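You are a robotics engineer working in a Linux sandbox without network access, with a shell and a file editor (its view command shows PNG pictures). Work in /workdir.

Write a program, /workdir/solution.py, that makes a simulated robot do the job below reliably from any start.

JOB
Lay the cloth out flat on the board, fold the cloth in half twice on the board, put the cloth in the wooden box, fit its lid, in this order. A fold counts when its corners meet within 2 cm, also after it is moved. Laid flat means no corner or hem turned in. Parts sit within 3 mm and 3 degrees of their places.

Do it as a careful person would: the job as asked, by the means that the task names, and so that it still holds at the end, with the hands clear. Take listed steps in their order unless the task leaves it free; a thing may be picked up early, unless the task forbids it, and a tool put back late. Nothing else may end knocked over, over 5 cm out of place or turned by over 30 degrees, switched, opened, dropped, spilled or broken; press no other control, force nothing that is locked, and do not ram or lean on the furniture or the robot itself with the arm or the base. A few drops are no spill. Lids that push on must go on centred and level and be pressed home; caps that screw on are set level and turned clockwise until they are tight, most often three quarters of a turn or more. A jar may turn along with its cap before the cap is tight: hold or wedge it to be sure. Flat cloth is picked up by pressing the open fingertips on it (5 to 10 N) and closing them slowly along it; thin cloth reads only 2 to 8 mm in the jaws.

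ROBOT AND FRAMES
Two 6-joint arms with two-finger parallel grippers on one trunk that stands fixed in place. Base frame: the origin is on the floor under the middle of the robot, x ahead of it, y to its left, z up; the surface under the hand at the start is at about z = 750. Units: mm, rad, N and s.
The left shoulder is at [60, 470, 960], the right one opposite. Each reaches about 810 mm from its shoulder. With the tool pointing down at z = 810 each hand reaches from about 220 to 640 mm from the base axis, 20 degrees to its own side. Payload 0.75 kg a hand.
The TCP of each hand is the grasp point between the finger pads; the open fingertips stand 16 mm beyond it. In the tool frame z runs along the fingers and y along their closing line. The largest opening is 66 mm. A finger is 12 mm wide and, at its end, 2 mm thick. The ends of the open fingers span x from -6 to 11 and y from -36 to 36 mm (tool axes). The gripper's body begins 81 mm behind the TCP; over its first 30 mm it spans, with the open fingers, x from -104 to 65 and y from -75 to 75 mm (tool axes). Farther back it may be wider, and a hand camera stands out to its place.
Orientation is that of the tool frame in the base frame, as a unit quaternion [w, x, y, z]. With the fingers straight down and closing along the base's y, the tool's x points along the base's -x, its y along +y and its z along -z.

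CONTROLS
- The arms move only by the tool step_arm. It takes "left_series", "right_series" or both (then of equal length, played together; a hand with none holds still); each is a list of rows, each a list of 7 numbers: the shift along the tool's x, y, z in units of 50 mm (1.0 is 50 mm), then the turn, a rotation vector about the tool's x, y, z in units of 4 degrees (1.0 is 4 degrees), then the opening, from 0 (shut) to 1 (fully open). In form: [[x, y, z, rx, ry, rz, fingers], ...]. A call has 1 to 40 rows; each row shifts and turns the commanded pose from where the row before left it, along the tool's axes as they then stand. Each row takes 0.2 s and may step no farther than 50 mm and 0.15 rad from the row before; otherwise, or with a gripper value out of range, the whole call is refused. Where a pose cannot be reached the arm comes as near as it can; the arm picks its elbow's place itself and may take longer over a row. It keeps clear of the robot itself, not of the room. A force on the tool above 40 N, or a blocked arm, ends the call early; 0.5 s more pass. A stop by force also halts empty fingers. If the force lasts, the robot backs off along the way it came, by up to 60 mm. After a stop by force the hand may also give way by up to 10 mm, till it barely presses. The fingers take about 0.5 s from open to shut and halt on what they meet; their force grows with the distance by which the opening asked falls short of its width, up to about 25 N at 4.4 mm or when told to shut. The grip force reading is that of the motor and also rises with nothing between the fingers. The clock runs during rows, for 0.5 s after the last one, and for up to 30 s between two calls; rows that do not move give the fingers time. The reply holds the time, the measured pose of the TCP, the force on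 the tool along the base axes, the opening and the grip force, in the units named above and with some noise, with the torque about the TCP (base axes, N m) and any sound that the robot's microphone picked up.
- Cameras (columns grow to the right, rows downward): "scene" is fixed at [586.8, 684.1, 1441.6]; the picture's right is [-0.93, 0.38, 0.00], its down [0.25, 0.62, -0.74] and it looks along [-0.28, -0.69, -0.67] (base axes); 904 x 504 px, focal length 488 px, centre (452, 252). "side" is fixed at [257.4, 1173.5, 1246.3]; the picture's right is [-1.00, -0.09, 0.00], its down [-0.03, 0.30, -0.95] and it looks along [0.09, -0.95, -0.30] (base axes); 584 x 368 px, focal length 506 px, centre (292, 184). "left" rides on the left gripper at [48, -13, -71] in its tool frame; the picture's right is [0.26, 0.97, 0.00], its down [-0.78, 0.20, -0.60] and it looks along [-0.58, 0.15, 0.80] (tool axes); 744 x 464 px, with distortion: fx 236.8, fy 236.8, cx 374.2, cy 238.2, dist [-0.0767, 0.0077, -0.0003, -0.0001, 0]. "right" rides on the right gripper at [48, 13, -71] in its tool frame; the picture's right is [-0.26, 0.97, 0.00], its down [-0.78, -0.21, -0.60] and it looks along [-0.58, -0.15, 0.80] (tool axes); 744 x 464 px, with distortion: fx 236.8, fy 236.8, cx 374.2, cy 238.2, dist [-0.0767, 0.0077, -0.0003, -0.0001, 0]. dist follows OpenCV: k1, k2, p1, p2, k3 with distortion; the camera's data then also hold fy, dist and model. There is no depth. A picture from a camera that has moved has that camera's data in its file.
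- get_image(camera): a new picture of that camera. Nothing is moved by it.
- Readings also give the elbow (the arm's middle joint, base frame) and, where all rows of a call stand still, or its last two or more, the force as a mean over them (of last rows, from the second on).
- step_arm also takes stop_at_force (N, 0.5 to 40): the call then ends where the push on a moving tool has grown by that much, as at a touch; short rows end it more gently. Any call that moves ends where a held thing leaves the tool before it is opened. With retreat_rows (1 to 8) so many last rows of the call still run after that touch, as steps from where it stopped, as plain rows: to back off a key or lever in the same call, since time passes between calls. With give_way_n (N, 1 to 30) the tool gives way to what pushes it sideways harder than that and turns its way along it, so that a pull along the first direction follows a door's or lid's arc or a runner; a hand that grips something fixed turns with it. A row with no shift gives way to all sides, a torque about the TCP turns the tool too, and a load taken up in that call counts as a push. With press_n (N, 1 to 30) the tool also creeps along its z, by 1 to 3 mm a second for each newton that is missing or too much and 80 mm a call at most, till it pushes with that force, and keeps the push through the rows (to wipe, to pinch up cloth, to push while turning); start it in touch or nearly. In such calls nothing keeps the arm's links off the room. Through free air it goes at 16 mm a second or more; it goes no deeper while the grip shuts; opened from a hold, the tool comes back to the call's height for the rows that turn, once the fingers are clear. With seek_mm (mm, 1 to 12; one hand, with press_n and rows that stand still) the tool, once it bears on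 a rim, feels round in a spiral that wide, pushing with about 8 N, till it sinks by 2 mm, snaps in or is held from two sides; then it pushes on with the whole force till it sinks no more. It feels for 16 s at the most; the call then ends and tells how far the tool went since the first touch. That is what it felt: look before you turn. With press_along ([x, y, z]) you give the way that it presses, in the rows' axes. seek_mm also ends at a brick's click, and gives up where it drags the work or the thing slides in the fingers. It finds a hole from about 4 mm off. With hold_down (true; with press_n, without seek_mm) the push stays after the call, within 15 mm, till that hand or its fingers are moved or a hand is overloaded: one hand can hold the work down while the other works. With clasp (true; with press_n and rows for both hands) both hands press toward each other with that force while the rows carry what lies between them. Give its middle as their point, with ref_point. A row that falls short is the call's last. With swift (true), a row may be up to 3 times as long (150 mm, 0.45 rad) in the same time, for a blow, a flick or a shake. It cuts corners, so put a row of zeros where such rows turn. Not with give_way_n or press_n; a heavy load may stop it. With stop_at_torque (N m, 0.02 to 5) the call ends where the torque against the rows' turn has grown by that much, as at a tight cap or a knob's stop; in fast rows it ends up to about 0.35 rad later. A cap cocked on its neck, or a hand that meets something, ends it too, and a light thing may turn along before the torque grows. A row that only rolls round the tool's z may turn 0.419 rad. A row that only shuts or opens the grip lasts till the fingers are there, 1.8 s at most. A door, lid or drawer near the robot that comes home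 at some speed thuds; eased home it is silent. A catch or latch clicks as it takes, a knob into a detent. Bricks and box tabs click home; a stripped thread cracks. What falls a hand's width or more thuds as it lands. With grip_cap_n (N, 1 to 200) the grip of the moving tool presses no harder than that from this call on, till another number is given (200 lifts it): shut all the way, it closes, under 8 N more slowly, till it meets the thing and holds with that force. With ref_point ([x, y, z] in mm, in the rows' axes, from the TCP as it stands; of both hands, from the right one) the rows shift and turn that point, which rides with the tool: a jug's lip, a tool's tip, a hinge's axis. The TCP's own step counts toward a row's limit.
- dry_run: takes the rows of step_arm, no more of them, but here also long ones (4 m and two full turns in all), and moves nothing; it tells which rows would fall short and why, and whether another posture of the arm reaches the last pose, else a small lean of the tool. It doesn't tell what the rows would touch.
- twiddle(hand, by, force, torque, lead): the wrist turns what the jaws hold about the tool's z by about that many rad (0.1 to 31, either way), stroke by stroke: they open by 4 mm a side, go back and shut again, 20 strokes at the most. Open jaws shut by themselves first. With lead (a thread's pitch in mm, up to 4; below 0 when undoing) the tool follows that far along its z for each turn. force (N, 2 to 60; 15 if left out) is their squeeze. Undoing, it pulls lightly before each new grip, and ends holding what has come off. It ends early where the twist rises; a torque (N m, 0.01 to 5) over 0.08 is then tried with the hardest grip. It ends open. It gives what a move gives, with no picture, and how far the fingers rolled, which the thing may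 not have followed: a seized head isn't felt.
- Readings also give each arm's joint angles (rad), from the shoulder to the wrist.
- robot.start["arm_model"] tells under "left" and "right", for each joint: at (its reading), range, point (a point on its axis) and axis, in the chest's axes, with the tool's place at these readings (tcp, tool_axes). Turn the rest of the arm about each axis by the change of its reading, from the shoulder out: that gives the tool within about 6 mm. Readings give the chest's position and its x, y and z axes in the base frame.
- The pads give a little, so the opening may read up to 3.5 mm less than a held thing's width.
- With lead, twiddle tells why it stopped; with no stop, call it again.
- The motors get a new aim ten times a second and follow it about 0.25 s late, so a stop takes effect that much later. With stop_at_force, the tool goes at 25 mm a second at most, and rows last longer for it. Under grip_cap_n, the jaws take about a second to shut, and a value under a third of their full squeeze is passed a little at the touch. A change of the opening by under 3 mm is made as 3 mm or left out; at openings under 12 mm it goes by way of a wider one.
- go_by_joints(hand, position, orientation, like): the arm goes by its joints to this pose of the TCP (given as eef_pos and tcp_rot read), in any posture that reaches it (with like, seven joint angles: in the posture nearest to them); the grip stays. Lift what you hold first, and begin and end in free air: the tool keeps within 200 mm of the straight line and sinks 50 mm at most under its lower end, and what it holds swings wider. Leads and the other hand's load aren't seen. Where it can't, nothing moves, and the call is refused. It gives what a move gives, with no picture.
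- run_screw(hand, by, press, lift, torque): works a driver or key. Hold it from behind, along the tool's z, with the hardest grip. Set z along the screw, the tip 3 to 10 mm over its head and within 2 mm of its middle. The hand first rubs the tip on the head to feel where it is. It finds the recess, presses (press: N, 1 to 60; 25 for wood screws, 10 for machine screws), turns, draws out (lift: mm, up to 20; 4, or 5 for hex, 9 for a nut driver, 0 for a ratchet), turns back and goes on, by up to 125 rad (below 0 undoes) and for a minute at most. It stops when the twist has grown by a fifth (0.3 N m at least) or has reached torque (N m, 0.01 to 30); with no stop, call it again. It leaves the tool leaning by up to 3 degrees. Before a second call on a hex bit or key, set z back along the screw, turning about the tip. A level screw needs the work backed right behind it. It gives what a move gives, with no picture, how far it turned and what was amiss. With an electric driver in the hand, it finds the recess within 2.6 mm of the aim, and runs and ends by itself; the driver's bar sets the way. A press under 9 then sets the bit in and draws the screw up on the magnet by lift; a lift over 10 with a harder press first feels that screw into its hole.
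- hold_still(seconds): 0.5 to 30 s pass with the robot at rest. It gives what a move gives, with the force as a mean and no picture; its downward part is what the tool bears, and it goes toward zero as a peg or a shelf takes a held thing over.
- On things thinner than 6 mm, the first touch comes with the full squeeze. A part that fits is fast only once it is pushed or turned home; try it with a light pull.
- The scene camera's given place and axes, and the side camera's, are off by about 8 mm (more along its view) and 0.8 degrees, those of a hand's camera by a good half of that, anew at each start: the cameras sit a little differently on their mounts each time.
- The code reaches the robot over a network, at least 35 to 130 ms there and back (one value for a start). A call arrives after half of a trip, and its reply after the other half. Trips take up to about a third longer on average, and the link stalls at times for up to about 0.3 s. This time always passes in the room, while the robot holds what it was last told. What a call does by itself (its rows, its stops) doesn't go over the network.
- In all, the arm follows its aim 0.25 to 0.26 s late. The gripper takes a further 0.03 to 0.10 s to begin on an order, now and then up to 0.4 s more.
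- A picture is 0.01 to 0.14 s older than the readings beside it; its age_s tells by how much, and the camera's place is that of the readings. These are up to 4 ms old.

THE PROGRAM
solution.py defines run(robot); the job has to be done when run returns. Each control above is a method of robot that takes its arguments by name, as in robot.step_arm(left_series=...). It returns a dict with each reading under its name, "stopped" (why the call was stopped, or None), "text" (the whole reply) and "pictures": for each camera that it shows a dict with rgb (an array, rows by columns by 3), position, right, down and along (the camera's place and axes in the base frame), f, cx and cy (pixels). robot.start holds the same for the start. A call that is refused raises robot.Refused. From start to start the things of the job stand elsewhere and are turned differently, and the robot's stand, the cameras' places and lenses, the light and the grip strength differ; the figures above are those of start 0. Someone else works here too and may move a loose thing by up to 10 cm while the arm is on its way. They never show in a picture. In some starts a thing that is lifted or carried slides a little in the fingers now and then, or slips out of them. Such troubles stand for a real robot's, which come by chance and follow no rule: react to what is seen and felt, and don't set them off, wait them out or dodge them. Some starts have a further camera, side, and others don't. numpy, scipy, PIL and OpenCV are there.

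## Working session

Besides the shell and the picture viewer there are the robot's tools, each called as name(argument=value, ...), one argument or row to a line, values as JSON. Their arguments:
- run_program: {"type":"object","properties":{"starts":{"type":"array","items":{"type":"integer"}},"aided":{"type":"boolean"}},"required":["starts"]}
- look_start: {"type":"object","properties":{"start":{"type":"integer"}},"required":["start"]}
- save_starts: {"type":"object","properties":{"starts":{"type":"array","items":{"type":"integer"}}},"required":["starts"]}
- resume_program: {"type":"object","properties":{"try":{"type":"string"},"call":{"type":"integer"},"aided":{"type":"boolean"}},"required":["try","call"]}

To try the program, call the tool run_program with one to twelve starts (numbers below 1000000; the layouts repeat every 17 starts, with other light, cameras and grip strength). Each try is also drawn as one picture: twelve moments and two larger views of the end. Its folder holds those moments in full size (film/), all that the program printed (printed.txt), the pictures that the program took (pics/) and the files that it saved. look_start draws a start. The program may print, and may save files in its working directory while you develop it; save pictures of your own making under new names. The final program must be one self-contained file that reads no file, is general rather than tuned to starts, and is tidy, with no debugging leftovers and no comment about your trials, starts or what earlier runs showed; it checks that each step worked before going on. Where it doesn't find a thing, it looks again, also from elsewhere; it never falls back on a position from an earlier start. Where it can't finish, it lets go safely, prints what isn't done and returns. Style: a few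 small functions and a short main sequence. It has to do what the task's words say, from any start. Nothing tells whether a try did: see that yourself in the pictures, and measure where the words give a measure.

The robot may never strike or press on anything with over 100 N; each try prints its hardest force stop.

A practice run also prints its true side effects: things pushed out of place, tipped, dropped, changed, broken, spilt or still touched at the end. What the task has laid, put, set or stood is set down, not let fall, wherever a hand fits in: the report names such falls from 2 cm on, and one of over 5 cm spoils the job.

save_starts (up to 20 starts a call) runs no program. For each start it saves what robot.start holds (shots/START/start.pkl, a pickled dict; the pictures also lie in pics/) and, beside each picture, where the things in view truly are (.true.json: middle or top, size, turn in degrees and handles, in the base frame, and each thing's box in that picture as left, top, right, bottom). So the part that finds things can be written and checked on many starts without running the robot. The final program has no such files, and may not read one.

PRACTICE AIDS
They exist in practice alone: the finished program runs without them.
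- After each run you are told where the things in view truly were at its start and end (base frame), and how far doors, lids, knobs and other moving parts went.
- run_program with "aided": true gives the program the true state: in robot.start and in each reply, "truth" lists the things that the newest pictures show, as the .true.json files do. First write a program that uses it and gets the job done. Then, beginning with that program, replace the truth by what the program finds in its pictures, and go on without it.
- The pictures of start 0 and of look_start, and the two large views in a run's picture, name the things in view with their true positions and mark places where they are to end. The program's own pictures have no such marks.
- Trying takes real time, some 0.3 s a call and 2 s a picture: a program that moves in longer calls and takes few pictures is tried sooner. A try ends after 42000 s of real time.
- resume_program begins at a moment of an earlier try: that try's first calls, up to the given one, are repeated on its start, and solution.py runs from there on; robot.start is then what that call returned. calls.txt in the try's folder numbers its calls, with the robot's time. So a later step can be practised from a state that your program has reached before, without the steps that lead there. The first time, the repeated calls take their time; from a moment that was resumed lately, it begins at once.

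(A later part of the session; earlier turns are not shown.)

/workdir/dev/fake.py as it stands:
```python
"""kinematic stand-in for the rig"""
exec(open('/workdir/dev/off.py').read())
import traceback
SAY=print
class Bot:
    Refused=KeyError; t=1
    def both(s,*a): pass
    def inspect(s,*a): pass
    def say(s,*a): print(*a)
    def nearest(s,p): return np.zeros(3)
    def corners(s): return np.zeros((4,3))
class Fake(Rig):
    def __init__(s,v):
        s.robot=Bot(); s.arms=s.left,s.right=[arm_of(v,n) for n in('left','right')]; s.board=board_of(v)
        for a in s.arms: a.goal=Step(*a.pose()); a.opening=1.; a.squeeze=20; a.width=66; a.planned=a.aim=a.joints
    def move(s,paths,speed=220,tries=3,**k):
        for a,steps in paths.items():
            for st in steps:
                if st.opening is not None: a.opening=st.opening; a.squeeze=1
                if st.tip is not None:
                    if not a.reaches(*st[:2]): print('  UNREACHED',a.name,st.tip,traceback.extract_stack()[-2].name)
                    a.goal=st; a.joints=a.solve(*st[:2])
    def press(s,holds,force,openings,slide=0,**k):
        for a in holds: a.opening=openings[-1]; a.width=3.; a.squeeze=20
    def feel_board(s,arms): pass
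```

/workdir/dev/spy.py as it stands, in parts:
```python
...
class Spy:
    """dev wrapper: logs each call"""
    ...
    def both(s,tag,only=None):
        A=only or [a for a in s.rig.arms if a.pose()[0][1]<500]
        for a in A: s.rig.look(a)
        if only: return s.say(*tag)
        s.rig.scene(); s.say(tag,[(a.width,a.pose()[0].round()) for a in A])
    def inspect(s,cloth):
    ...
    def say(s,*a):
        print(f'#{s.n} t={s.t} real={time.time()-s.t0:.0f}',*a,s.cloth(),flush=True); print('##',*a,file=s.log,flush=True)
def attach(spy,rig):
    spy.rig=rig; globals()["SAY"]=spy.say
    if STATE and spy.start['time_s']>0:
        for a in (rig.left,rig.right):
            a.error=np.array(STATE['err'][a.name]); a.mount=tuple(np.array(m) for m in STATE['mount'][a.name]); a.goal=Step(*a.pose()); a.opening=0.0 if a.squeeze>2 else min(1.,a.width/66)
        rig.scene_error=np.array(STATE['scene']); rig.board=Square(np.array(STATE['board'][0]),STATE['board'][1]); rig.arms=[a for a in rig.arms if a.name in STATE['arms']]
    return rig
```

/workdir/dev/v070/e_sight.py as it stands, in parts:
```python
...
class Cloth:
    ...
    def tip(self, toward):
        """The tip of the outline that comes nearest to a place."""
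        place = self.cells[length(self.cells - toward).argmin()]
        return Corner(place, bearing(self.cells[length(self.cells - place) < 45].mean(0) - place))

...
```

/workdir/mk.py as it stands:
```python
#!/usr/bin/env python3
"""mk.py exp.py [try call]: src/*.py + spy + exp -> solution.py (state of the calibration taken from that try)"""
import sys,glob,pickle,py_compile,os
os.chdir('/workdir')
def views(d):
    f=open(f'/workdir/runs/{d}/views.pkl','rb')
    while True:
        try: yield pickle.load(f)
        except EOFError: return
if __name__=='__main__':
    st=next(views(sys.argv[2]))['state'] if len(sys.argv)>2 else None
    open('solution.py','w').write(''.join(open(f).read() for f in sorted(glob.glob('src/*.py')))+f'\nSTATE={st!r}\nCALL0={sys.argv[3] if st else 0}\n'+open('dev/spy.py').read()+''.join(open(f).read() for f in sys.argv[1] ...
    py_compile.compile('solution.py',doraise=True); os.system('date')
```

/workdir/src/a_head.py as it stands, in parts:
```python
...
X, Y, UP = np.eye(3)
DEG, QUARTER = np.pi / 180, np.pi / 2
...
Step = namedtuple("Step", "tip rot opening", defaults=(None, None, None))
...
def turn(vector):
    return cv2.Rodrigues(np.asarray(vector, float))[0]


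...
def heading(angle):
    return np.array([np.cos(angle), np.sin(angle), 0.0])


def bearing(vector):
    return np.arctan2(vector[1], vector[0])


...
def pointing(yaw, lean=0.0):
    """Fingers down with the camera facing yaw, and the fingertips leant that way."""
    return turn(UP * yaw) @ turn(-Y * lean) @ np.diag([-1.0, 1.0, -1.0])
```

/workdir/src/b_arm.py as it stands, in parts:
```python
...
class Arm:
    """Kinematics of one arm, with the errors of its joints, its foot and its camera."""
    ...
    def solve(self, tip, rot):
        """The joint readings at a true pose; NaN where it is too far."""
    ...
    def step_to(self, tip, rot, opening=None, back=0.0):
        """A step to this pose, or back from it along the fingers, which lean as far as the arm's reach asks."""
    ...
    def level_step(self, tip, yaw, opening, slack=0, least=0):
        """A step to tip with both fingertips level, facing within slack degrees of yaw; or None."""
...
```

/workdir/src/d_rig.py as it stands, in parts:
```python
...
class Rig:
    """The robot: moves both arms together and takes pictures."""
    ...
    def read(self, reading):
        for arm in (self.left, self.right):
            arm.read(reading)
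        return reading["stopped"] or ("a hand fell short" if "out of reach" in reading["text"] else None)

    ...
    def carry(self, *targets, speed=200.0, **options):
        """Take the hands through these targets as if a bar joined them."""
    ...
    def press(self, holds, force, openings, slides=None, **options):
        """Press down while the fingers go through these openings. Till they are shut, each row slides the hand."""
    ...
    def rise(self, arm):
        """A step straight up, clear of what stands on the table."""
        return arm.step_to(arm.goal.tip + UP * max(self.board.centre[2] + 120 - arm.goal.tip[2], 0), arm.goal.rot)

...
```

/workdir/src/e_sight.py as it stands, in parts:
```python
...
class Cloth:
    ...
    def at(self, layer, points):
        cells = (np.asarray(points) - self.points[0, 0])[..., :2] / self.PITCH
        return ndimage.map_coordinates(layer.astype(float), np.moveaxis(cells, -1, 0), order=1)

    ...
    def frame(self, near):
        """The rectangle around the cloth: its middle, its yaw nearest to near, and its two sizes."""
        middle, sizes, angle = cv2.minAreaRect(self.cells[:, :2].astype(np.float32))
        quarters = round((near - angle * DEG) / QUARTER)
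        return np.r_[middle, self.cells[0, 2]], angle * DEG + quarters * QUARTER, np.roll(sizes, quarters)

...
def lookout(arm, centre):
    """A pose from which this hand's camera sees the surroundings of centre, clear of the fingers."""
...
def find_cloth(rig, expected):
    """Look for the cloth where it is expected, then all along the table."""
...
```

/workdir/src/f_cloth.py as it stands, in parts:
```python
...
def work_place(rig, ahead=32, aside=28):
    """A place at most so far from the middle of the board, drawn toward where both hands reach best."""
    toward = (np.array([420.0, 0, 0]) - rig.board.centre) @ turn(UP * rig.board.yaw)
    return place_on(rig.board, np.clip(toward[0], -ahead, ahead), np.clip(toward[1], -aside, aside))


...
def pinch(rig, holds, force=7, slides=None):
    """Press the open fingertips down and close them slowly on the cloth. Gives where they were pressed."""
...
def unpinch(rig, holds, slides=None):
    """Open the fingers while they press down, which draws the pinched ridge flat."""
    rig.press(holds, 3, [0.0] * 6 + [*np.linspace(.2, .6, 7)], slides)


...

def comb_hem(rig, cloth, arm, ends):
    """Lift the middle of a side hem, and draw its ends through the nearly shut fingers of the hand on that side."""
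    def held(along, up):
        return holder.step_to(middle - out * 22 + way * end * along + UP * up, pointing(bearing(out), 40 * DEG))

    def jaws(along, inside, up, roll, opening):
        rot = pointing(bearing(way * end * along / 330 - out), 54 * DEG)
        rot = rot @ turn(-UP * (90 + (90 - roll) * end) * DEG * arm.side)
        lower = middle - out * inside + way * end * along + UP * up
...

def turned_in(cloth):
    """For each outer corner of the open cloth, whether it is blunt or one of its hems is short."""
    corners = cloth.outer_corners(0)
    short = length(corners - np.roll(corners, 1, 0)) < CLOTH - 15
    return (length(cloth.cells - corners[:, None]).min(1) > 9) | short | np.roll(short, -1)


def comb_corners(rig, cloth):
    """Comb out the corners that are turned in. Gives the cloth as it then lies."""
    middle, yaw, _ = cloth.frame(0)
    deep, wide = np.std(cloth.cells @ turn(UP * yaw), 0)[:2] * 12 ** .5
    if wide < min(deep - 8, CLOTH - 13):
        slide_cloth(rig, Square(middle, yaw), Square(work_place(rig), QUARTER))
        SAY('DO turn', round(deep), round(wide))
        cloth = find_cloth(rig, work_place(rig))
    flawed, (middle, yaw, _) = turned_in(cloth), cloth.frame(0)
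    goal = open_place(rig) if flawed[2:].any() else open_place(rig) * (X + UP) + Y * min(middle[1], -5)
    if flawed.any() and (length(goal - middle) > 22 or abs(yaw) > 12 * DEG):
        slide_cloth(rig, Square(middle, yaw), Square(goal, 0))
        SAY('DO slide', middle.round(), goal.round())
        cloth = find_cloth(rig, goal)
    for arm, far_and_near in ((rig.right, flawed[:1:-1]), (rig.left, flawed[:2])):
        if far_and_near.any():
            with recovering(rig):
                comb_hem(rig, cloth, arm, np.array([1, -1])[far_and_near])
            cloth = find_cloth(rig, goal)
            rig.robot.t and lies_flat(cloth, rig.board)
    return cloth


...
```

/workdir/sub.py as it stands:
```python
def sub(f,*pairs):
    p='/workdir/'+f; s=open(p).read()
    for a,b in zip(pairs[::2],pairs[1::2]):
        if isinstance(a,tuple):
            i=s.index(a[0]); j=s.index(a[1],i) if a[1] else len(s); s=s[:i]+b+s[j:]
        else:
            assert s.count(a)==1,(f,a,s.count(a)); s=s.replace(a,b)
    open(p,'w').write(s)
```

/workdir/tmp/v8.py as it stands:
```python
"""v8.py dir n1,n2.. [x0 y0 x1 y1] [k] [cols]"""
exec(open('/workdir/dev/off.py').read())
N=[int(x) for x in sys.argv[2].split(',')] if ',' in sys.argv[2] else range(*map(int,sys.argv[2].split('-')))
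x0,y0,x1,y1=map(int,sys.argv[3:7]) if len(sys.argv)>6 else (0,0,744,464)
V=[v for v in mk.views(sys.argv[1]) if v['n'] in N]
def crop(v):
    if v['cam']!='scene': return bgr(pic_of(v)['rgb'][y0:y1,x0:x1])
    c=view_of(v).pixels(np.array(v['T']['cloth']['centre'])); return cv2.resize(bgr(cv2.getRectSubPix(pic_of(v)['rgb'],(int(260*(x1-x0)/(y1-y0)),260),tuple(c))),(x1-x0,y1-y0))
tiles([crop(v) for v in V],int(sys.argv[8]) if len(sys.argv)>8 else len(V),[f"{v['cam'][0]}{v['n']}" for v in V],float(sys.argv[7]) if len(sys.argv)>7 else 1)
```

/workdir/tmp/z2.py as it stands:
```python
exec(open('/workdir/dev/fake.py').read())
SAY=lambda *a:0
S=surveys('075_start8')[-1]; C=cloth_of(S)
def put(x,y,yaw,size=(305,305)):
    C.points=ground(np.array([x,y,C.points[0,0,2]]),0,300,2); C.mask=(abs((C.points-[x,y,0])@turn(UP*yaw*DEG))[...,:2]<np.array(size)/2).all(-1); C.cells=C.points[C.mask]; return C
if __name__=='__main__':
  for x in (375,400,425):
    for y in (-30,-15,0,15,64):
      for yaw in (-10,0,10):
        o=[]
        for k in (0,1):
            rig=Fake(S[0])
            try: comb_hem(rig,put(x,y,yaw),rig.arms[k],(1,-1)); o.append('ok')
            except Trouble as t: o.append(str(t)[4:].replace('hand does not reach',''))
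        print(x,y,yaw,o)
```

View /workdir/tmp/a.png

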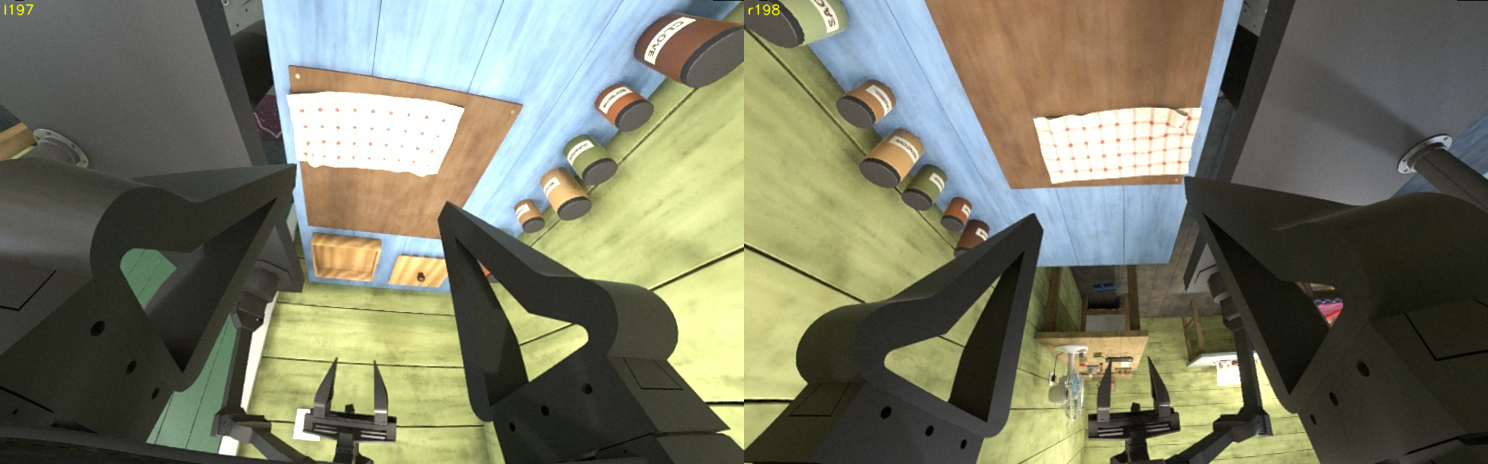

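```bash
cd /workdir && cp -r src dev/v080 && python3 - <<'E'
from sub import sub
sub('src/f_cloth.py',('def comb_hem','def turned_in'),'''class Hem:
    """A side hem. One hand lifts its middle, so that the hand on that side can take it between its fingers."""

    def __init__(self, rig, cloth, arm, layers):
        self.rig, self.arm, self.holder, self.gap = rig, arm, rig.arms[arm is rig.left], .005 + .04 * layers
        middle, yaw, _ = cloth.frame(0)
        self.way, self.out = heading(yaw), heading(yaw + arm.side * QUARTER)
        self.middle = middle + self.out * cloth.at(cloth.mask, middle + np.arange(220)[:, None] * self.out).sum()
        self.hold = self.holder.level_step(self.place(0, 19, 0), bearing(self.out), .58 + .08 * layers, 10, 6)
        pinch(rig, {self.holder: self.hold}, 4 + 3 * layers)

    def place(self, along, inside, up):
        return self.middle + self.way * along - self.out * inside + UP * up

    def held(self, along, up):
        return self.holder.step_to(self.place(along, 22, up), pointing(bearing(self.out), 40 * DEG))

    def jaws(self, along, inside, up, roll, opening):
        """A step of the combing hand, given by its lower fingertip and by how far it rolls toward the middle."""
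        rot = pointing(bearing(self.way * along / 330 - self.out), 54 * DEG)
        rot = rot @ turn(-UP * (90 + roll * np.sign(along)) * DEG * self.arm.side)
        between = rot[:, 1] * np.sign(rot[2, 1]) * opening * 33
        return self.arm.step_to(self.place(along, inside, up) + between, rot, opening)

    def bite(self, end):
        """Put a finger under the lifted hem, toward its far (1) or near (-1) end, and nearly shut the fingers."""
        move, arm, holder, jaws = self.rig.move, self.arm, self.holder, self.jaws
        move({holder: [self.held(0, 58)]})
        move({arm: [jaws(10 * end, -40, up, 40, .8) for up in (100, 25)]})
        move({arm: [jaws(10 * end, -25, 6, 40, .8), Step(), jaws(10 * end, 34, 5, 40, .8)]}, 80)
        self.rig.robot.both(('under', holder.width), [arm])
        move({arm: [jaws(30 * end, 40, 12, 25, .55), jaws(50 * end, 44, 16, 10, .2)],
              holder: [self.held(0, 46), self.held(0, 34)]}, 60)
        move({arm: [Step(opening=self.gap), Step(), Step()]}, grip_cap_n=200)
        self.rig.robot.both(('bit', arm.width, arm.squeeze), [arm])

    def comb(self, end):
        """Draw this end of the hem through the fingers."""
        self.bite(end)
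        if self.arm.squeeze < 8:
            self.rig.move({self.holder: [self.held(-back * end, 25) for back in (5, 20, 35)],
                           self.arm: [self.jaws(along * end, 46, 14, 0, self.gap) for along in (80, 120, 155)]}, 60)
        clear = self.arm.step_to(self.arm.goal.tip + self.out * 86 + UP * 70, self.arm.goal.rot)
        self.rig.move({self.arm: [Step(opening=.5), clear]})

    def put_down(self):
        self.rig.move({self.holder: [Step(self.hold.tip + UP * 10, self.hold.rot)]}, 100)
        unpinch(self.rig, {self.holder: self.hold})


''','''                comb_hem(rig, cloth, arm, np.array([1, -1])[far_and_near])
''','''                hem = Hem(rig, cloth, arm, 1)
                SAY('DO comb', arm.name[0], far_and_near)
                for end in np.array([1, -1])[far_and_near]:
                    hem.comb(end)
                hem.put_down()
''')
E
cat > dev/f2.py <<'E'
def second_fold(rig, cloth):
    """Carry the far end of the strip over to its near end."""
    left, right = rig.arms
    hem = Hem(rig, cloth, right, 2)
    way, across = hem.way, -hem.out
    if P.get('near'): hem.comb(-1)
    hem.bite(1)
    rig.move({left: [hem.held(-back, 25) for back in (5, 12)],
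              right: [hem.jaws(along, 46, 14, 0, hem.gap) for along in (80, 108)]}, 60)
    rig.move({right: [Step(opening=0.0), Step(), Step()]}, grip_cap_n=10)
    rig.robot.both(('gripped', right.squeeze))
    grip = right.goal
    rig.move({left: [Step(hem.hold.tip + UP * 10 + way * 10, hem.hold.rot)], right: [Step(grip.tip + way * 22, grip.rot)]}, 60)
    unpinch(rig, {left: hem.hold}, {left: -way * 3})
    rig.robot.both('unpinched')
    rig.move({left: [rig.rise(left), lookout(left, hem.place(0, 80, 0)), Step()]})
    cloth = Cloth([rig.look(left)], hem.place(0, 80, 0), rig.board)
    corner = cloth.corner(way, across)
    SAY('crease corner', corner, cloth.corner(-way, across), cloth.corner(-way, -across))
    hold = left.level_step(corner - way * 18 - across * 20, bearing(-across), .72, least=30)
    pinch(rig, {left: hold}, 10, {left: -2 * way})
    rig.robot.both('pinched')
    start = {left: Step(hold.tip - way * 18, hold.rot), right: right.goal}

    def over(back, up, angle):
        rot = turn(-across * angle * DEG) @ turn(-way * 36 * DEG * (abs(np.cos(angle * DEG)) - 1)) @ grip.rot
        return {left: Step(start[left].tip - way * back + UP * up, hold.rot),
                right: Step(start[right].tip - way * back + UP * up, rot)}

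    rig.carry(over(15, 40, 30), over(45, 85, 60), over(100, 110, 90), speed=120)
    rig.robot.both('top')
    rig.carry(over(150, 85, 130), over(180, 60, 160), speed=120)
    rig.robot.both('late')
    part = Cloth([rig.look(left)], right.goal.tip - way * 130, rig.board, 100)
    SAY('lower', part.corner(-way, -across))
    if P.get('stop'): return
E
cat > dev/e32.py <<'E'
P={'near':1,'stop':1}
def run(robot):
    spy=Spy(robot); rig=attach(spy,Rig(spy))
    try:
        cloth=find_cloth(rig,work_place(rig,38,115)-X*28); spy.say('start')
        second_fold(rig,cloth)
    except Exception: import traceback; spy.say(traceback.format_exc()[-700:])
    print(' '*3000)
E
cat > tmp/z3.py <<'E'
import sys; __name__='x'
exec(open('/workdir/tmp/z2.py').read())
exec(open('/workdir/dev/f2.py').read())
P={'near':1,'stop':1}
class Fake2(Fake):
    def look(s,a): return None
    def move(s,paths,*a,**k):
        Fake.move(s,paths,*a,**k)
        if V and s.right in paths:
            for st in paths[s.right]:
                if st.tip is not None: print(st.tip.round(), (s.right.solve(*st[:2])/DEG).round(), st.rot[:,2].round(2), 'low',(st.tip+Arm.BODY@st.rot.T)[1:6,2].min().round()-rig.board.centre[2].round(),(st.tip+Arm.BODY@st.rot.T)[7:,2].min().round()-rig.board.centre[2].round())
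Cloth=lambda *a:C
for x,y,V in ((395,12,1),(380,-40,0),(420,-40,0),(420,-80,0)):
    rig=Fake2(S[0]); print(x,y)
    try: second_fold(rig,put(x,y,0,(322,160)))
    except Trouble as t: print(t)
E
python3 tmp/z3.py
```

```text
395 12
[ 409. -191. 1102.] [ 32.  11.  65.  13.  93. -65.] [ 0.   0.3 -1. ] low 435.0 437.0
[ 360. -530. 1030.] [-11. -11. 104.  -0.  85. -11.] [ 0.  0. -1.] low 376.0 376.0
[368. -96. 852.] [ 33.  24. 116.  85.  43. -78.] [-0.   0.8 -0.6] low 151.0 112.0
[368. -96. 777.] [ 33.  36. 115.  97.  43. -94.] [-0.   0.8 -0.6] low 76.0 37.0
[368. -81. 758.] [ 35.  40. 112. 100.  42. -95.] [-0.   0.8 -0.6] low 57.0 18.0
[368. -22. 757.] [ 41.  43. 103. 100.  38. -88.] [-0.   0.8 -0.6] low 56.0 17.0
[356. -19. 761.] [ 42.  43. 103.  96.  40. -72.] [-0.1  0.8 -0.6] low 75.0 18.0
[343. -20. 757.] [ 42.  43. 103.  94.  41. -58.] [-0.1  0.8 -0.6] low 86.0 15.0
[315. -20. 752.] [ 44.  43. 105.  93.  43. -50.] [-0.2  0.8 -0.6] low 91.0 10.0
[274. -20. 752.] [ 47.  42. 108.  92.  45. -52.] [-0.3  0.8 -0.6] low 91.0 10.0
[239. -20. 752.] [ 49.  41. 110.  91.  46. -54.] [-0.3  0.7 -0.6] low 91.0 10.0
[ 239. -106.  822.] [ 40.  24. 126.  81.  51. -52.] [-0.3  0.7 -0.6] low 161.0 80.0
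[422. -96. 852.] [ 29.  29. 107.  81.  43.   9.] [ 0.   0.8 -0.6] low 138.0 107.0
[422. -96. 777.] [ 29.  39. 106.  91.  43.  -6.] [ 0.   0.8 -0.6] low 63.0 32.0
[422. -81. 758.] [ 31.  43. 103.  94.  42.  -7.] [ 0.   0.8 -0.6] low 44.0 13.0
[422. -22. 757.] [38. 47. 94. 93. 38.  0.] [ 0.   0.8 -0.6] low 43.0 12.0
[434. -19. 761.] [ 38.  47.  93.  95.  35. -13.] [ 0.1  0.8 -0.6] low 69.0 18.0
[447. -20. 757.] [ 38.  48.  92.  98.  33. -29.] [ 0.1  0.8 -0.6] low 87.0 15.0
[475. -20. 752.] [ 37.  50.  88. 100.  30. -37.] [ 0.2  0.8 -0.6] low 91.0 10.0
[504. -20. 752.] [ 36.  52.  84.  99.  27. -33.] [ 0.2  0.8 -0.6] low 91.0 10.0
[526. -20. 752.] [ 35.  54.  78.  92.  28. -26.] [ 0.2  0.8 -0.6] low 91.0 10.0
[518. -20. 772.] [ 37.  51.  88. 125.  29. -68.] [ 0.4  0.8 -0.5] low 86.0 12.0
[511. -20. 792.] [ 39.  50.  95. 147.  38. -99.] [ 0.5  0.8 -0.3] low 77.0 13.0
[496. -20. 814.] [  38.   51.   98.  151.   54. -115.] [ 0.5  0.9 -0.1] low 68.0 16.0
[481. -20. 837.] [  37.   53.   98.  149.   68. -127.] [0.4 0.9 0.1] low 61.0 26.0
[453. -20. 849.] [  36.   56.   97.  139.   79. -136.] [0.2 1.  0.2] low 50.0 28.0
[426. -20. 862.] [  34.   57.   93.  128.   86. -145.] [0.  1.  0.2] low 45.0 36.0
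[409. -20. 854.] [  37.   59.   97.  135.   90. -165.] [0.1 0.9 0.3] low 26.0 28.0
[392. -20. 845.] [  39.   45.  110.  136.   69. -167.] [ 0.2  1.  -0. ] low 45.0 48.0
[376. -20. 837.] [ 43.  66.  97. 146. 102. 160.] [0.1 0.9 0.5] low -1.0 21.0
[361. -20. 824.] [ 43.  66.  98. 143. 102. 148.] [0.1 0.9 0.4] low -17.0 21.0
[346. -20. 812.] [ 43.  67.  99. 138. 101. 137.] [0.  0.9 0.4] low -32.0 25.0
380 -40
420 -40
the cloth is out of reach
420 -80
the cloth is out of reach
```

```bash
cd /workdir && cat > tmp/z4.py <<'E'
import sys; __name__='x'
exec(open('/workdir/tmp/z2.py').read())
import pickle
st=pickle.load(open('/workdir/shots/17/start.pkl','rb')); print([j['range'] for j in st['arm_model']['right']['joints']] if 'joints' in st['arm_model']['right'] else st['arm_model']['right'])
rig=Fake(S[0]); a=rig.right; a.error[:]=0
for x,y in ((405,-100),(405,-30),(385,-30),(425,-30),(405,-70)):
  for up in (5,100):
    print(x,y,up,end=': ')
    for hd,roll in ((90,40),(90,25),(100,25),(110,25)):
        rot=pointing(hd*DEG,54*DEG)@turn(UP*(270+roll)*DEG)
        print((a.solve(np.array([x,y,750+up+20.]),rot)/DEG).round()[3:],end=' ')
    print()
E
python3 tmp/z4.py
```

```text
{'at': [0.69935, 0.10332, 0.0, 1.66574, -0.00017, 1.38823, 0.69674], 'range': [[-3.05433, 3.05433], [-1.81514, 1.22173], [0.0, 0.0], [0.03491, 3.10669], [-3.05433, 3.05433], [-1.8326, 2.19911], [-3.05433, 3.05433]], 'point': [[60.0, -470.0, -48.0], [60.0, -470.0, 0.0], [60.0, -470.0, 0.0], [129.0, -411.9, 292.3], [279.1, -285.7, 252.8], [354.1, -222.6, 233.1], [352.9, -223.7, 128.4]], 'axis': [[0.0, 0.0, 1.0], [-0.6437, 0.7653, 0.0], [0.0, 0.0, 0.0], [-0.6437, 0.7653, 0.0], [0.7503, 0.6311, -0.197], [-0.6437, 0.7653, -0.0002], [-0.012, -0.0103, -0.9999]], 'slides': [False, False, False, False, False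, False, False], 'tcp': [351.8, -224.7, 33.4], 'tool_axes': [[-0.9999, -0.0017, 0.0112], [-0.0018, 0.9999, -0.0103], [-0.0112, -0.0103, -0.9999]]}
405 -100 5: [ 92.  45. 172.] [ 92.  45. 157.] [ 79.  52. 161.] [ 69.  60. 164.] 
405 -100 100: [  79.   46. -170.] [ 79.  46. 175.] [ 70.  55. 176.] [ 63.  64. 176.] 
405 -30 5: [ 92.  40. 180.] [ 92.  40. 165.] [ 79.  48. 170.] [ 69.  57. 173.] 
405 -30 100: [  78.   41. -161.] [  78.   41. -176.] [  70.   51. -175.] [  63.   61. -175.] 
385 -30 5: [ 96.  39. 176.] [ 96.  39. 161.] [ 83.  47. 167.] [ 72.  55. 170.] 
385 -30 100: [  81.   39. -164.] [  81.   39. -179.] [  72.   49. -178.] [  65.   59. -177.] 
425 -30 5: [  88.   41. -176.] [ 88.  41. 169.] [ 76.  50. 173.] [ 67.  59. 176.] 
425 -30 100: [  75.   43. -159.] [  75.   43. -174.] [  68.   53. -173.] [  62.   63. -173.] 
405 -70 5: [ 92.  43. 175.] [ 92.  43. 160.] [ 79.  50. 165.] [ 69.  58. 168.] 
405 -70 100: [  79.   44. -167.] [ 79.  44. 178.] [ 70.  53. 180.] [ 63.  63. 180.] 
```

```bash
cd /workdir; cat > dev/f2.py <<'E'
def second_fold(rig, cloth):
    """Carry the near end of the strip over to its far end."""
    left, right = rig.arms
    hem = Hem(rig, cloth, right, 2)
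    way, across = hem.way, -hem.out
    if P.get('comb'): hem.comb(1)
    hem.bite(-1)
    rig.move({left: [hem.held(back, 25) for back in (10, 28)],
              right: [hem.jaws(-along, 46, 14, 0, hem.gap) for along in (70, 88)]}, 60)
    rig.move({right: [Step(opening=0.0), Step(), Step()]}, grip_cap_n=10)
    rig.robot.both(('gripped', right.squeeze))
    rig.move({right: [Step(right.goal.tip - way * 42, right.goal.rot)], left: [hem.held(0, 20)]}, 60)
    hem.put_down()
    rig.robot.both('unpinched')
    rig.move({left: [rig.rise(left), lookout(left, hem.place(0, 80, 0)), Step()]})
    cloth = Cloth([rig.look(left)], hem.place(0, 80, 0), rig.board)
    corner = cloth.corner(-way, across)
    SAY('crease corner', corner, cloth.corner(way, across), cloth.corner(way, -across))
    hold = left.level_step(corner + way * 18 - across * 20, bearing(-across), .72, least=30)
    pinch(rig, {left: hold}, 10, {left: 2 * way})
    rig.robot.both('pinched')
    start = {left: hold.tip + way * 18, right: right.goal.tip - UP * 14}

    def over(ahead, up, roll):
        rot = pointing(bearing(across) + 15 * DEG * np.cos(roll * DEG), (54 + 24 * np.sin(roll * DEG) ** 2) * DEG)
        return {left: Step(start[left] + way * ahead + UP * up, hold.rot),
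                right: Step(start[right] + way * ahead + UP * up, rot @ turn(UP * (90 + roll) * DEG))}

    rig.carry(over(10, 55, 25), over(15, 110, 55), over(20, 150, 80), speed=120)
    rig.robot.both('top')
    part = Cloth([rig.look(left)], hem.place(40, 40, 0), rig.board, 130)
    SAY('lower', part.corner(way, -across))
    rig.carry(over(70, 120, 110), over(105, 85, 145), over(120, 55, 170), speed=120)
    rig.robot.both('late')
    if P.get('stop'): return
E
sed -i "s/'near'/'comb'/" dev/e32.py tmp/z3.py; sed -i 's/((395,12,1),.*))/((395,12,1),(410,-20,0),(420,-20,0),(420,20,0))/' tmp/z3.py; python3 tmp/z3.py | tail -28
```

```text
395 12
[ 409. -191. 1102.] [ 32.  11.  65.  13.  93. -65.] [ 0.   0.3 -1. ] low 435.0 437.0
[ 360. -530. 1030.] [-11. -11. 104.  -0.  85. -11.] [ 0.  0. -1.] low 376.0 376.0
[422. -96. 852.] [ 29.  29. 107.  81.  43.   9.] [ 0.   0.8 -0.6] low 138.0 107.0
[422. -96. 777.] [ 29.  39. 106.  91.  43.  -6.] [ 0.   0.8 -0.6] low 63.0 32.0
[422. -81. 758.] [ 31.  43. 103.  94.  42.  -7.] [ 0.   0.8 -0.6] low 44.0 13.0
[422. -22. 757.] [38. 47. 94. 93. 38.  0.] [ 0.   0.8 -0.6] low 43.0 12.0
[434. -19. 761.] [ 38.  47.  93.  95.  35. -13.] [ 0.1  0.8 -0.6] low 69.0 18.0
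[447. -20. 757.] [ 38.  48.  92.  98.  33. -29.] [ 0.1  0.8 -0.6] low 87.0 15.0
[475. -20. 752.] [ 37.  50.  88. 100.  30. -37.] [ 0.2  0.8 -0.6] low 91.0 10.0
[516. -20. 752.] [ 36.  53.  82.  98.  26. -30.] [ 0.3  0.8 -0.6] low 91.0 10.0
[551. -20. 752.] [ 35.  56.  75.  94.  22. -22.] [ 0.3  0.7 -0.6] low 91.0 10.0
[ 551. -106.  822.] [ 26.  40.  92.  88.  29. -23.] [ 0.3  0.7 -0.6] low 161.0 80.0
[368. -96. 852.] [ 33.  24. 116.  85.  43. -78.] [-0.   0.8 -0.6] low 151.0 112.0
[368. -96. 777.] [ 33.  36. 115.  97.  43. -94.] [-0.   0.8 -0.6] low 76.0 37.0
[368. -81. 758.] [ 35.  40. 112. 100.  42. -95.] [-0.   0.8 -0.6] low 57.0 18.0
[368. -22. 757.] [ 41.  43. 103. 100.  38. -88.] [-0.   0.8 -0.6] low 56.0 17.0
[356. -19. 761.] [ 42.  43. 103.  96.  40. -72.] [-0.1  0.8 -0.6] low 75.0 18.0
[343. -20. 757.] [ 42.  43. 103.  94.  41. -58.] [-0.1  0.8 -0.6] low 86.0 15.0
[325. -20. 752.] [ 43.  44. 104.  94.  43. -49.] [-0.2  0.8 -0.6] low 91.0 10.0
[307. -20. 752.] [ 44.  43. 105.  93.  44. -50.] [-0.2  0.8 -0.6] low 91.0 10.0
[265. -20. 752.] [ 49.  41. 113. 102.  42. -57.] [-0.2  0.8 -0.6] low 91.0 10.0
the cloth is out of reach
410 -20
420 -20
420 20
```

```bash
cd /workdir && python3 - <<'E'
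from sub import sub
sub('dev/f2.py','.72, least=30','.72, 20, 30','(10, 28)','(5, 12)','(70, 88)','(80, 104)','way * 42','way * 26')
E
python3 tmp/z3.py | tail -18; ./mk.py dev/f2.py+dev/e32.py 080_start11 160
```

```text
[291. -20. 752.] [ 45.  43. 107.  92.  45. -51.] [-0.2  0.8 -0.6] low 91.0 10.0
[265. -20. 752.] [ 48.  41. 111.  98.  43. -55.] [-0.2  0.8 -0.6] low 91.0 10.0
[269. -20. 772.] [ 47.  39. 112.  99.  45. -43.] [-0.2  0.8 -0.6] low 95.0 25.0
[275. -20. 793.] [ 47.  36. 114. 101.  45. -30.] [-0.2  0.8 -0.5] low 93.0 41.0
[277. -20. 820.] [ 46.  34. 116. 107.  50. -18.] [-0.2  0.9 -0.4] low 86.0 52.0
[280. -20. 848.] [ 45.  31. 120. 113.  54.  -7.] [-0.1  0.9 -0.3] low 81.0 54.0
[282. -20. 868.] [ 45.  29. 122. 118.  57.   4.] [-0.1  1.  -0.3] low 78.0 60.0
[285. -20. 888.] [ 46.  27. 124. 124.  58.  14.] [-0.   1.  -0.2] low 80.0 72.0
[310. -20. 873.] [ 45.  30. 122. 127.  57.  27.] [ 0.   1.  -0.2] low 59.0 63.0
[335. -20. 858.] [ 44.  32. 120. 130.  55.  42.] [ 0.1  1.  -0.3] low 47.0 63.0
[346. -20. 846.] [ 44.  32. 119. 132.  49.  54.] [ 0.1  0.9 -0.3] low 48.0 73.0
[358. -20. 835.] [ 45.  33. 117. 131.  43.  68.] [ 0.2  0.9 -0.4] low 55.0 86.0
[370. -20. 823.] [ 45.  33. 114. 128.  36.  84.] [ 0.2  0.9 -0.5] low 65.0 101.0
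[377. -20. 808.] [ 45.  34. 112. 127.  32.  98.] [ 0.2  0.8 -0.5] low 55.0 112.0
[385. -20. 793.] [ 45.  36. 109. 123.  28. 116.] [ 0.2  0.8 -0.6] low 50.0 122.0
410 -20
420 -20
420 20
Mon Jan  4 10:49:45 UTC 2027
```

resume_program(
  try="080_start11",
  call=160,
  aided=true,
)

```text
start 11: the program ran to its end; ended at 436 s after 53 calls; force stops 0; side effects: paste cloth is still touched; picture: runs/081_start11/film.png
truly, at the start (base frame, mm): cloth middle [427.0, 307.0, 763.0], its own corners [[422.0, 394.0, 749.0], [361.0, 345.0, 761.0], [510.0, 234.0, 749.0], [477.0, 372.0, 751.0]], 25% lying open; board top [431.0, -74.0, 754.0], turned -92.0 degrees; cloth box top [329.0, -421.0, 754.0], turned -92.0 degrees; wooden lid middle [579.0, -428.0, 770.0], turned -96.0 degrees; wooden box middle [329.0, -421.0, 770.0], turned -92.0 degrees; sage jar middle [790.0, -243.0, 795.0], turned -90.0 degrees; cassia jar middle [806.0, -330.0, 803.0], turned -111.0 degrees; orris jar middle [802.0, -429.0, 786.0], turned -104.0 degrees
truly, at the end (base frame, mm): cloth middle [369.0, -9.0, 767.0], its own corners [[503.0, -94.0, 760.0], [504.0, -94.0, 758.0], [254.0, -70.0, 835.0], [262.0, -67.0, 839.0]], 43% lying open; board top [431.0, -74.0, 754.0], turned -92.0 degrees; cloth box top [329.0, -421.0, 754.0], turned -92.0 degrees; wooden lid middle [579.0, -428.0, 770.0], turned -96.0 degrees; wooden box middle [329.0, -421.0, 770.0], turned -92.0 degrees
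```

```bash
cd /workdir && grep -v '^ *$' runs/081_start11/printed.txt | cut -c1-260; grep ' pic ' runs/081_start11/log.txt | awk '{printf "%s %s, ",$1,$3}'
```

```text
#166 t=352.7 real=4 start [[550, -64, 759], [544, -66, 758], [233, -50, 759], [239, -61, 757]] open=0.5 top=768.0
#178 t=383.7 real=73 under 4.1 [[507, -108, 759], [503, -108, 758], [281, -100, 758], [290, -106, 759]] open=0.43 top=832.0
#181 t=386.9 real=83 bit 4.9 0.3 [[507, -96, 774], [503, -96, 767], [281, -99, 760], [289, -105, 758]] open=0.42 top=815.0
#187 t=399.0 real=114 under 4.1 [[481, -104, 760], [483, -103, 758], [293, -110, 760], [301, -113, 759]] open=0.41 top=835.0
#190 t=407.0 real=148 bit 5.9 0.3 [[483, -104, 760], [484, -103, 758], [287, -107, 767], [290, -101, 777]] open=0.4 top=811.0
#195 t=410.4 real=167 ('gripped', 10.6) [(4.1, array([405., -44., 783.])), (2.4, array([290., -13., 776.]))] [[486, -104, 760], [487, -104, 758], [272, -80, 812], [281, -76, 814]] open=0.41 top=819.0
#201 t=417.7 real=198 unpinched [(39.4, array([391., -50., 759.])), (2.4, array([268., -15., 774.]))] [[499, -102, 760], [500, -101, 758], [256, -73, 816], [264, -71, 820]] open=0.43 top=820.0
#204 t=422.8 real=212 crease corner [214.3  68.5 756.3] [528.4  52.7 756.3] [ 510.1 -103.2  756.3] [[500, -101, 760], [501, -100, 758], [252, -73, 815], [260, -71, 819]] open=0.44 top=819.0
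#211 t=433.3 real=246 pinched [(1.6, array([248.,  38., 762.])), (2.4, array([263., -14., 774.]))] [[503, -94, 760], [504, -94, 758], [252, -73, 814], [259, -71, 819]] open=0.43 top=819.0
#213 t=436.3 real=254 Traceback (most recent call last):
  File "solution.py", line 1326, in run
    second_fold(rig,cloth)
    ~~~~~~~~~~~^^^^^^^^^^^
  File "solution.py", line 1314, in second_fold
    rig.carry(over(10, 55, 25), over(15, 110, 55), over(20, 150, 80), speed=120)
    ~~~~~~~~~^^^^^^^^^^^^^^^^^^^^^^^^^^^^^^^^^^^^^^^^^^^^^^^^^^^^^^^^^^^^^^^^^^^
  File "solution.py", line 428, in carry
    self.move(paths, speed, **options)
    ~~~~~~~~~^^^^^^^^^^^^^^^^^^^^^^^^^
  File "solution.py", line 404, in move
    raise Trouble("a hand lost its hold")
<run_path>.Trouble: a hand lost its hold
 [[503, -94, 760], [504, -94, 758], [254, -70, 835], [262, -67, 839]] open=0.43 top=839.0
161 left, 165 left, 166 right, 178 right, 181 right, 187 right, 190 right, 193 left, 194 right, 195 scene, 199 left, 200 right, 201 scene, 204 left, 209 left, 210 right, 211 scene, 
```

```bash
cd /workdir && python3 tmp/v8.py 081_start11 178,181,187,190,193,194,195,199,201,204,209,211 72 0 672 400 0.85 3; ./lg 081_start11 166 177 | cut -c1-200
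```

```text
166 pic right find_cloth/survey/look
## start
167 second_fold/__init__/pinch/park t=356.9 
 r [360.8 -530.4 1029.8] e=[0.8 -0.4 -0.2] F=[6.9, -2.2, 2.7] w=65.9 g=0.2 lean=-0 tilt=-0.0 face=-0
168 second_fold/__init__/pinch t=359.6 
 l [392.2 -46.6 867.9] e=[-0.3 -2.1 1.6] F=[-8.2, 11.2, 0.3] w=50.2 g=0.1 lean=9 tilt=0.2 face=-92
169 second_fold/__init__/pinch t=361.6 
 l [392. -45.1 763.9] e=[-0.5 -0.6 0.6] F=[-0.1, -1.3, 2.7] w=50.2 g=0.0 lean=9 tilt=-0.0 face=-92
170 second_fold/__init__/pinch/press t=363.9 
 l [394.1 -47.9 758.7] e=[1.7 -3.4 -4.5] F=[-3.6, 4.6, 10.9] w=47.5 g=0.1 lean=10 tilt=0.5 face=-92
171 second_fold/__init__/pinch/press t=371.9 
 l [393.2 -50.1 756.8] e=[-0.9 -2.2 -1.9] F=[-0.2, 1.1, 11.3] w=4.9 g=5.3 lean=10 tilt=0.5 face=-92
172 second_fold/__init__/pinch/press t=373.2 
 l [393.2 -50.1 756.8] e=[0. 0. 0.] F=[0.2, 1.0, 10.3] w=4.9 g=5.6 lean=10 tilt=0.5 face=-92
173 second_fold/__init__/pinch/press t=374.4 
 l [393.2 -50.1 756.8] e=[0. 0. 0.] F=[1.6, -3.1, 11.6] w=4.9 g=5.5 lean=10 tilt=0.5 face=-92
174 go_by_joints second_fold/comb/bite/anchor t=375.3 
 l [393.8 -50.9 757.9] e=[0.6 -0.8 1. ] F=[2.3, -3.8, 1.7] w=4.3 g=3.9 lean=10 tilt=0.6 face=-92
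175 second_fold/comb/bite t=377.2 
 l [395.8 -40.3 813.8] e=[3.2 1.2 -0.5] F=[7.3, -7.8, -4.2] w=4.1 g=3.5 lean=40 tilt=0.3 face=-92
176 second_fold/comb/bite t=381.2 
 r [417.6 -93.1 798.2] e=[-0.8 -0.2 0.6] F=[-1.6, -0.5, 3.2] w=54.0 g=0.1 lean=-31 tilt=38.3 face=-58
 NEAR 37
177 second_fold/comb/bite t=383.7 
 r [421.1 -18.3 777.1] e=[0.6 0.6 -0.6] F=[-5.0, -3.0, 3.6] w=54.0 g=0.0 lean=-31 tilt=38.6 face=-58
 NEAR 23
```

View /workdir/tmp/a.png

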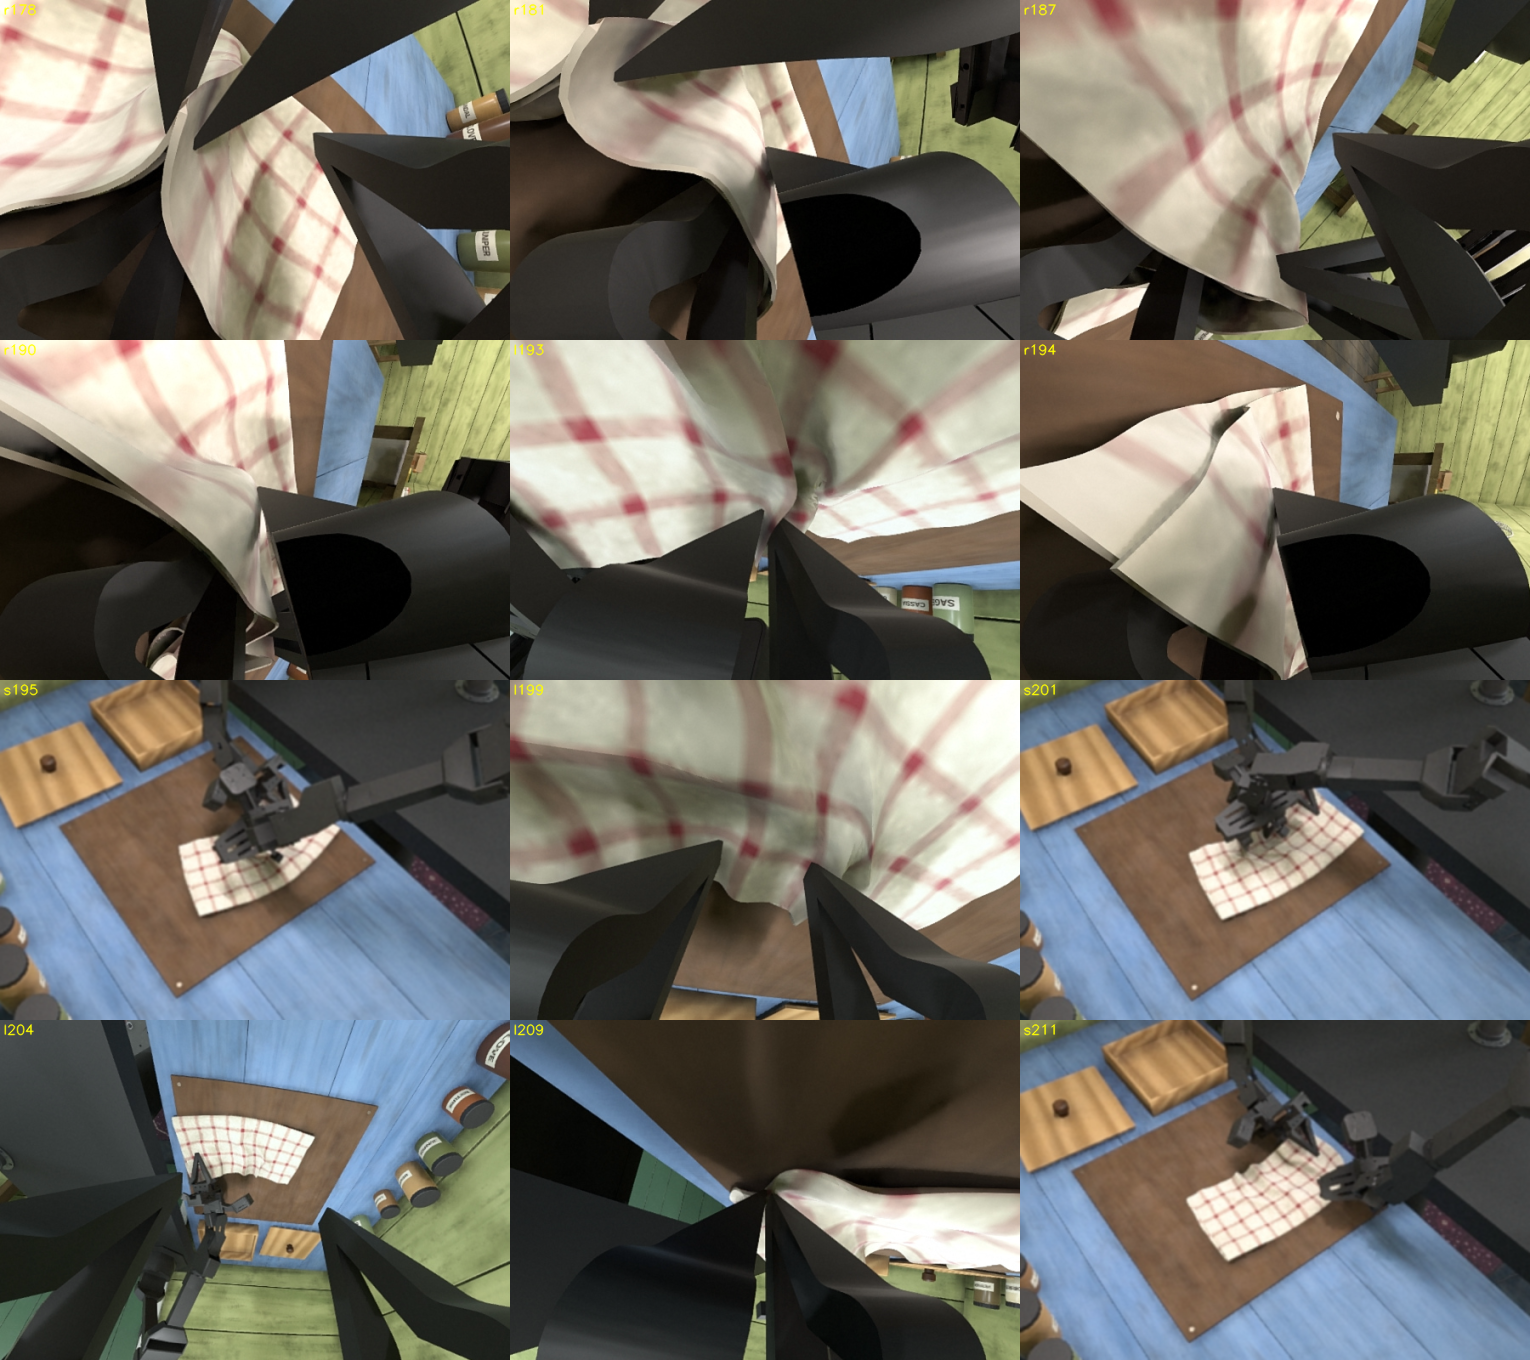

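```bash
cd /workdir; cat > dev/e33.py <<'E'
P={}
def run(robot):
    spy=Spy(robot); rig=attach(spy,Rig(spy))
    try:
        ends={a:Step(a.goal.tip,a.goal.rot) for a in rig.arms}
        outward = {arm: arm.side * heading(rig.board.yaw + QUARTER) for arm in ends}
        spy.both('open')
        for k in range(3):
            rig.press(ends,3,[.6]*5,{arm: outward[arm] * 5 for arm in ends})
            spy.both('slid')
        spy.inspect(find_cloth(rig,work_place(rig))); spy.say('end')
    except Exception: import traceback; spy.say(traceback.format_exc()[-700:])
    print(' '*3000)
E
./lg 080_start14 168 176 c | cut -c1-170;  ./mk.py dev/e33.py 080_start14 173
```

```text
168 first_fold/carry t=369.2 
 l [370.5 56.7 778.5] e=[-0.4 -0.4 0.2] F=[5.8, -8.4, -4.1] w=2.4 g=19.9 lean=6 tilt=-0.2 face=-5
 r [358.2 -155.7 777.3] e=[1.2 0. -0.9] F=[2.6, 1.3, 2.1] w=2.4 g=20.4 lean=6 tilt=-0.1 face=1
 cloth [[349, -158, 760], [361, 57, 763], [361, 108, 754], [343, -205, 754]] open=0.5 top=794.0
169 pic left first_fold/both/look
170 pic right first_fold/both/look
171 pic scene first_fold/both/scene
## laid [(2.4, array([370., 57., 778.])), (2.4, array([358., -156., 777.]))]
172 first_fold/release_hem t=370.6 
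 l [373.5 43.9 767.9] e=[3.1 -3.2 4.7] F=[-3.5, 6.2, 4.1] w=2.4 g=20.1 lean=6 tilt=-0.8 face=-5
 r [358.1 -141.7 765.4] e=[0.6 4. 2.2] F=[-3.4, -4.2, 4.1] w=2.4 g=20.8 lean=6 tilt=0.3 face=1
 NEAR 36
 cloth [[350, -156, 757], [363, 51, 756], [361, 109, 754], [345, -206, 754]] open=0.51 top=782.0
173 first_fold/release_hem/unpinch/press t=373.7 
 l [366.3 76.3 755. ] e=[-4.1 29.2 -8.2] F=[3.6, -9.1, 2.6] w=39.6 g=0.4 lean=6 tilt=-0.9 face=-5
 r [358. -167.9 757.9] e=[0.5 -22.2 -5.4] F=[3.2, 8.8, 6.9] w=38.4 g=0.0 lean=7 tilt=1.8 face=2
 cloth [[351, -201, 755], [358, 58, 756], [359, 109, 754], [347, -213, 754]] open=0.51 top=785.0
174 pic left first_fold/both/look
175 pic right first_fold/both/look
176 pic scene first_fold/both/scene
## open [(39.6, array([366., 76., 755.])), (38.4, array([358., -168., 758.]))]
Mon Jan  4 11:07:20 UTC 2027
```

resume_program(
  try="080_start14",
  call=173,
  aided=true,
)

```text
start 14: the program ran to its end; ended at 389 s after 25 calls; force stops 0; side effects: none; picture: runs/082_start14/film.png
truly, at the start (base frame, mm): cloth middle [447.0, 299.0, 765.0], its own corners [[394.0, 377.0, 748.0], [351.0, 290.0, 754.0], [552.0, 300.0, 748.0], [452.0, 386.0, 749.0]], 26% lying open; board top [450.0, -93.0, 754.0], turned -93.0 degrees; cloth box top [342.0, -438.0, 754.0], turned -93.0 degrees; wooden lid middle [626.0, -522.0, 770.0], turned -92.0 degrees; wooden box middle [342.0, -438.0, 770.0], turned -93.0 degrees
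truly, at the end (base frame, mm): cloth middle [414.0, -60.0, 758.0], its own corners [[356.0, -240.0, 755.0], [341.0, 40.0, 754.0], [365.0, 121.0, 754.0], [340.0, -190.0, 754.0]], 53% lying open; board top [450.0, -93.0, 754.0], turned -93.0 degrees; cloth box top [342.0, -438.0, 754.0], turned -93.0 degrees; wooden lid middle [626.0, -522.0, 770.0], turned -92.0 degrees; wooden box middle [342.0, -438.0, 770.0], turned -93.0 degrees
```

```bash
cd /workdir; grep -v '^ *$' runs/082_start14/printed.txt | sed 's/array//g' | cut -c1-260; grep ' pic ' runs/082_start14/log.txt | awk '{printf "%s %s, ",$1,$3}'
```

```text
#178 t=0 real=5 open [(39.6, ([366.,  76., 757.])), (38.4, ([ 358., -168.,  756.]))] [[351, -201, 755], [358, 58, 756], [359, 109, 754], [347, -213, 754]] open=0.51 top=785.0
#182 t=376.1 real=18 slid [(39.0, ([363.,  88., 758.])), (38.1, ([ 356., -188.,  756.]))] [[350, -207, 755], [358, 55, 755], [357, 110, 754], [347, -214, 754]] open=0.5 top=778.0
#186 t=377.8 real=26 slid [(40.5, ([363., 115., 755.])), (39.9, ([ 358., -218.,  755.]))] [[352, -218, 756], [359, 46, 756], [363, 110, 754], [348, -215, 754]] open=0.51 top=782.0
#190 t=379.6 real=35 slid [(39.9, ([367., 144., 755.])), (38.7, ([ 358., -243.,  755.]))] [[356, -244, 755], [341, 40, 754], [367, 125, 754], [343, -194, 754]] open=0.52 top=780.0
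#198 t=388.4 real=47 end [[356, -240, 755], [341, 40, 754], [365, 121, 754], [340, -190, 754]] open=0.53 top=781.0
174 left, 175 right, 176 left, 177 right, 178 scene, 180 left, 181 right, 182 scene, 184 left, 185 right, 186 scene, 188 left, 189 right, 190 scene, 194 left, 195 right, 197 left, 198 right, 
```

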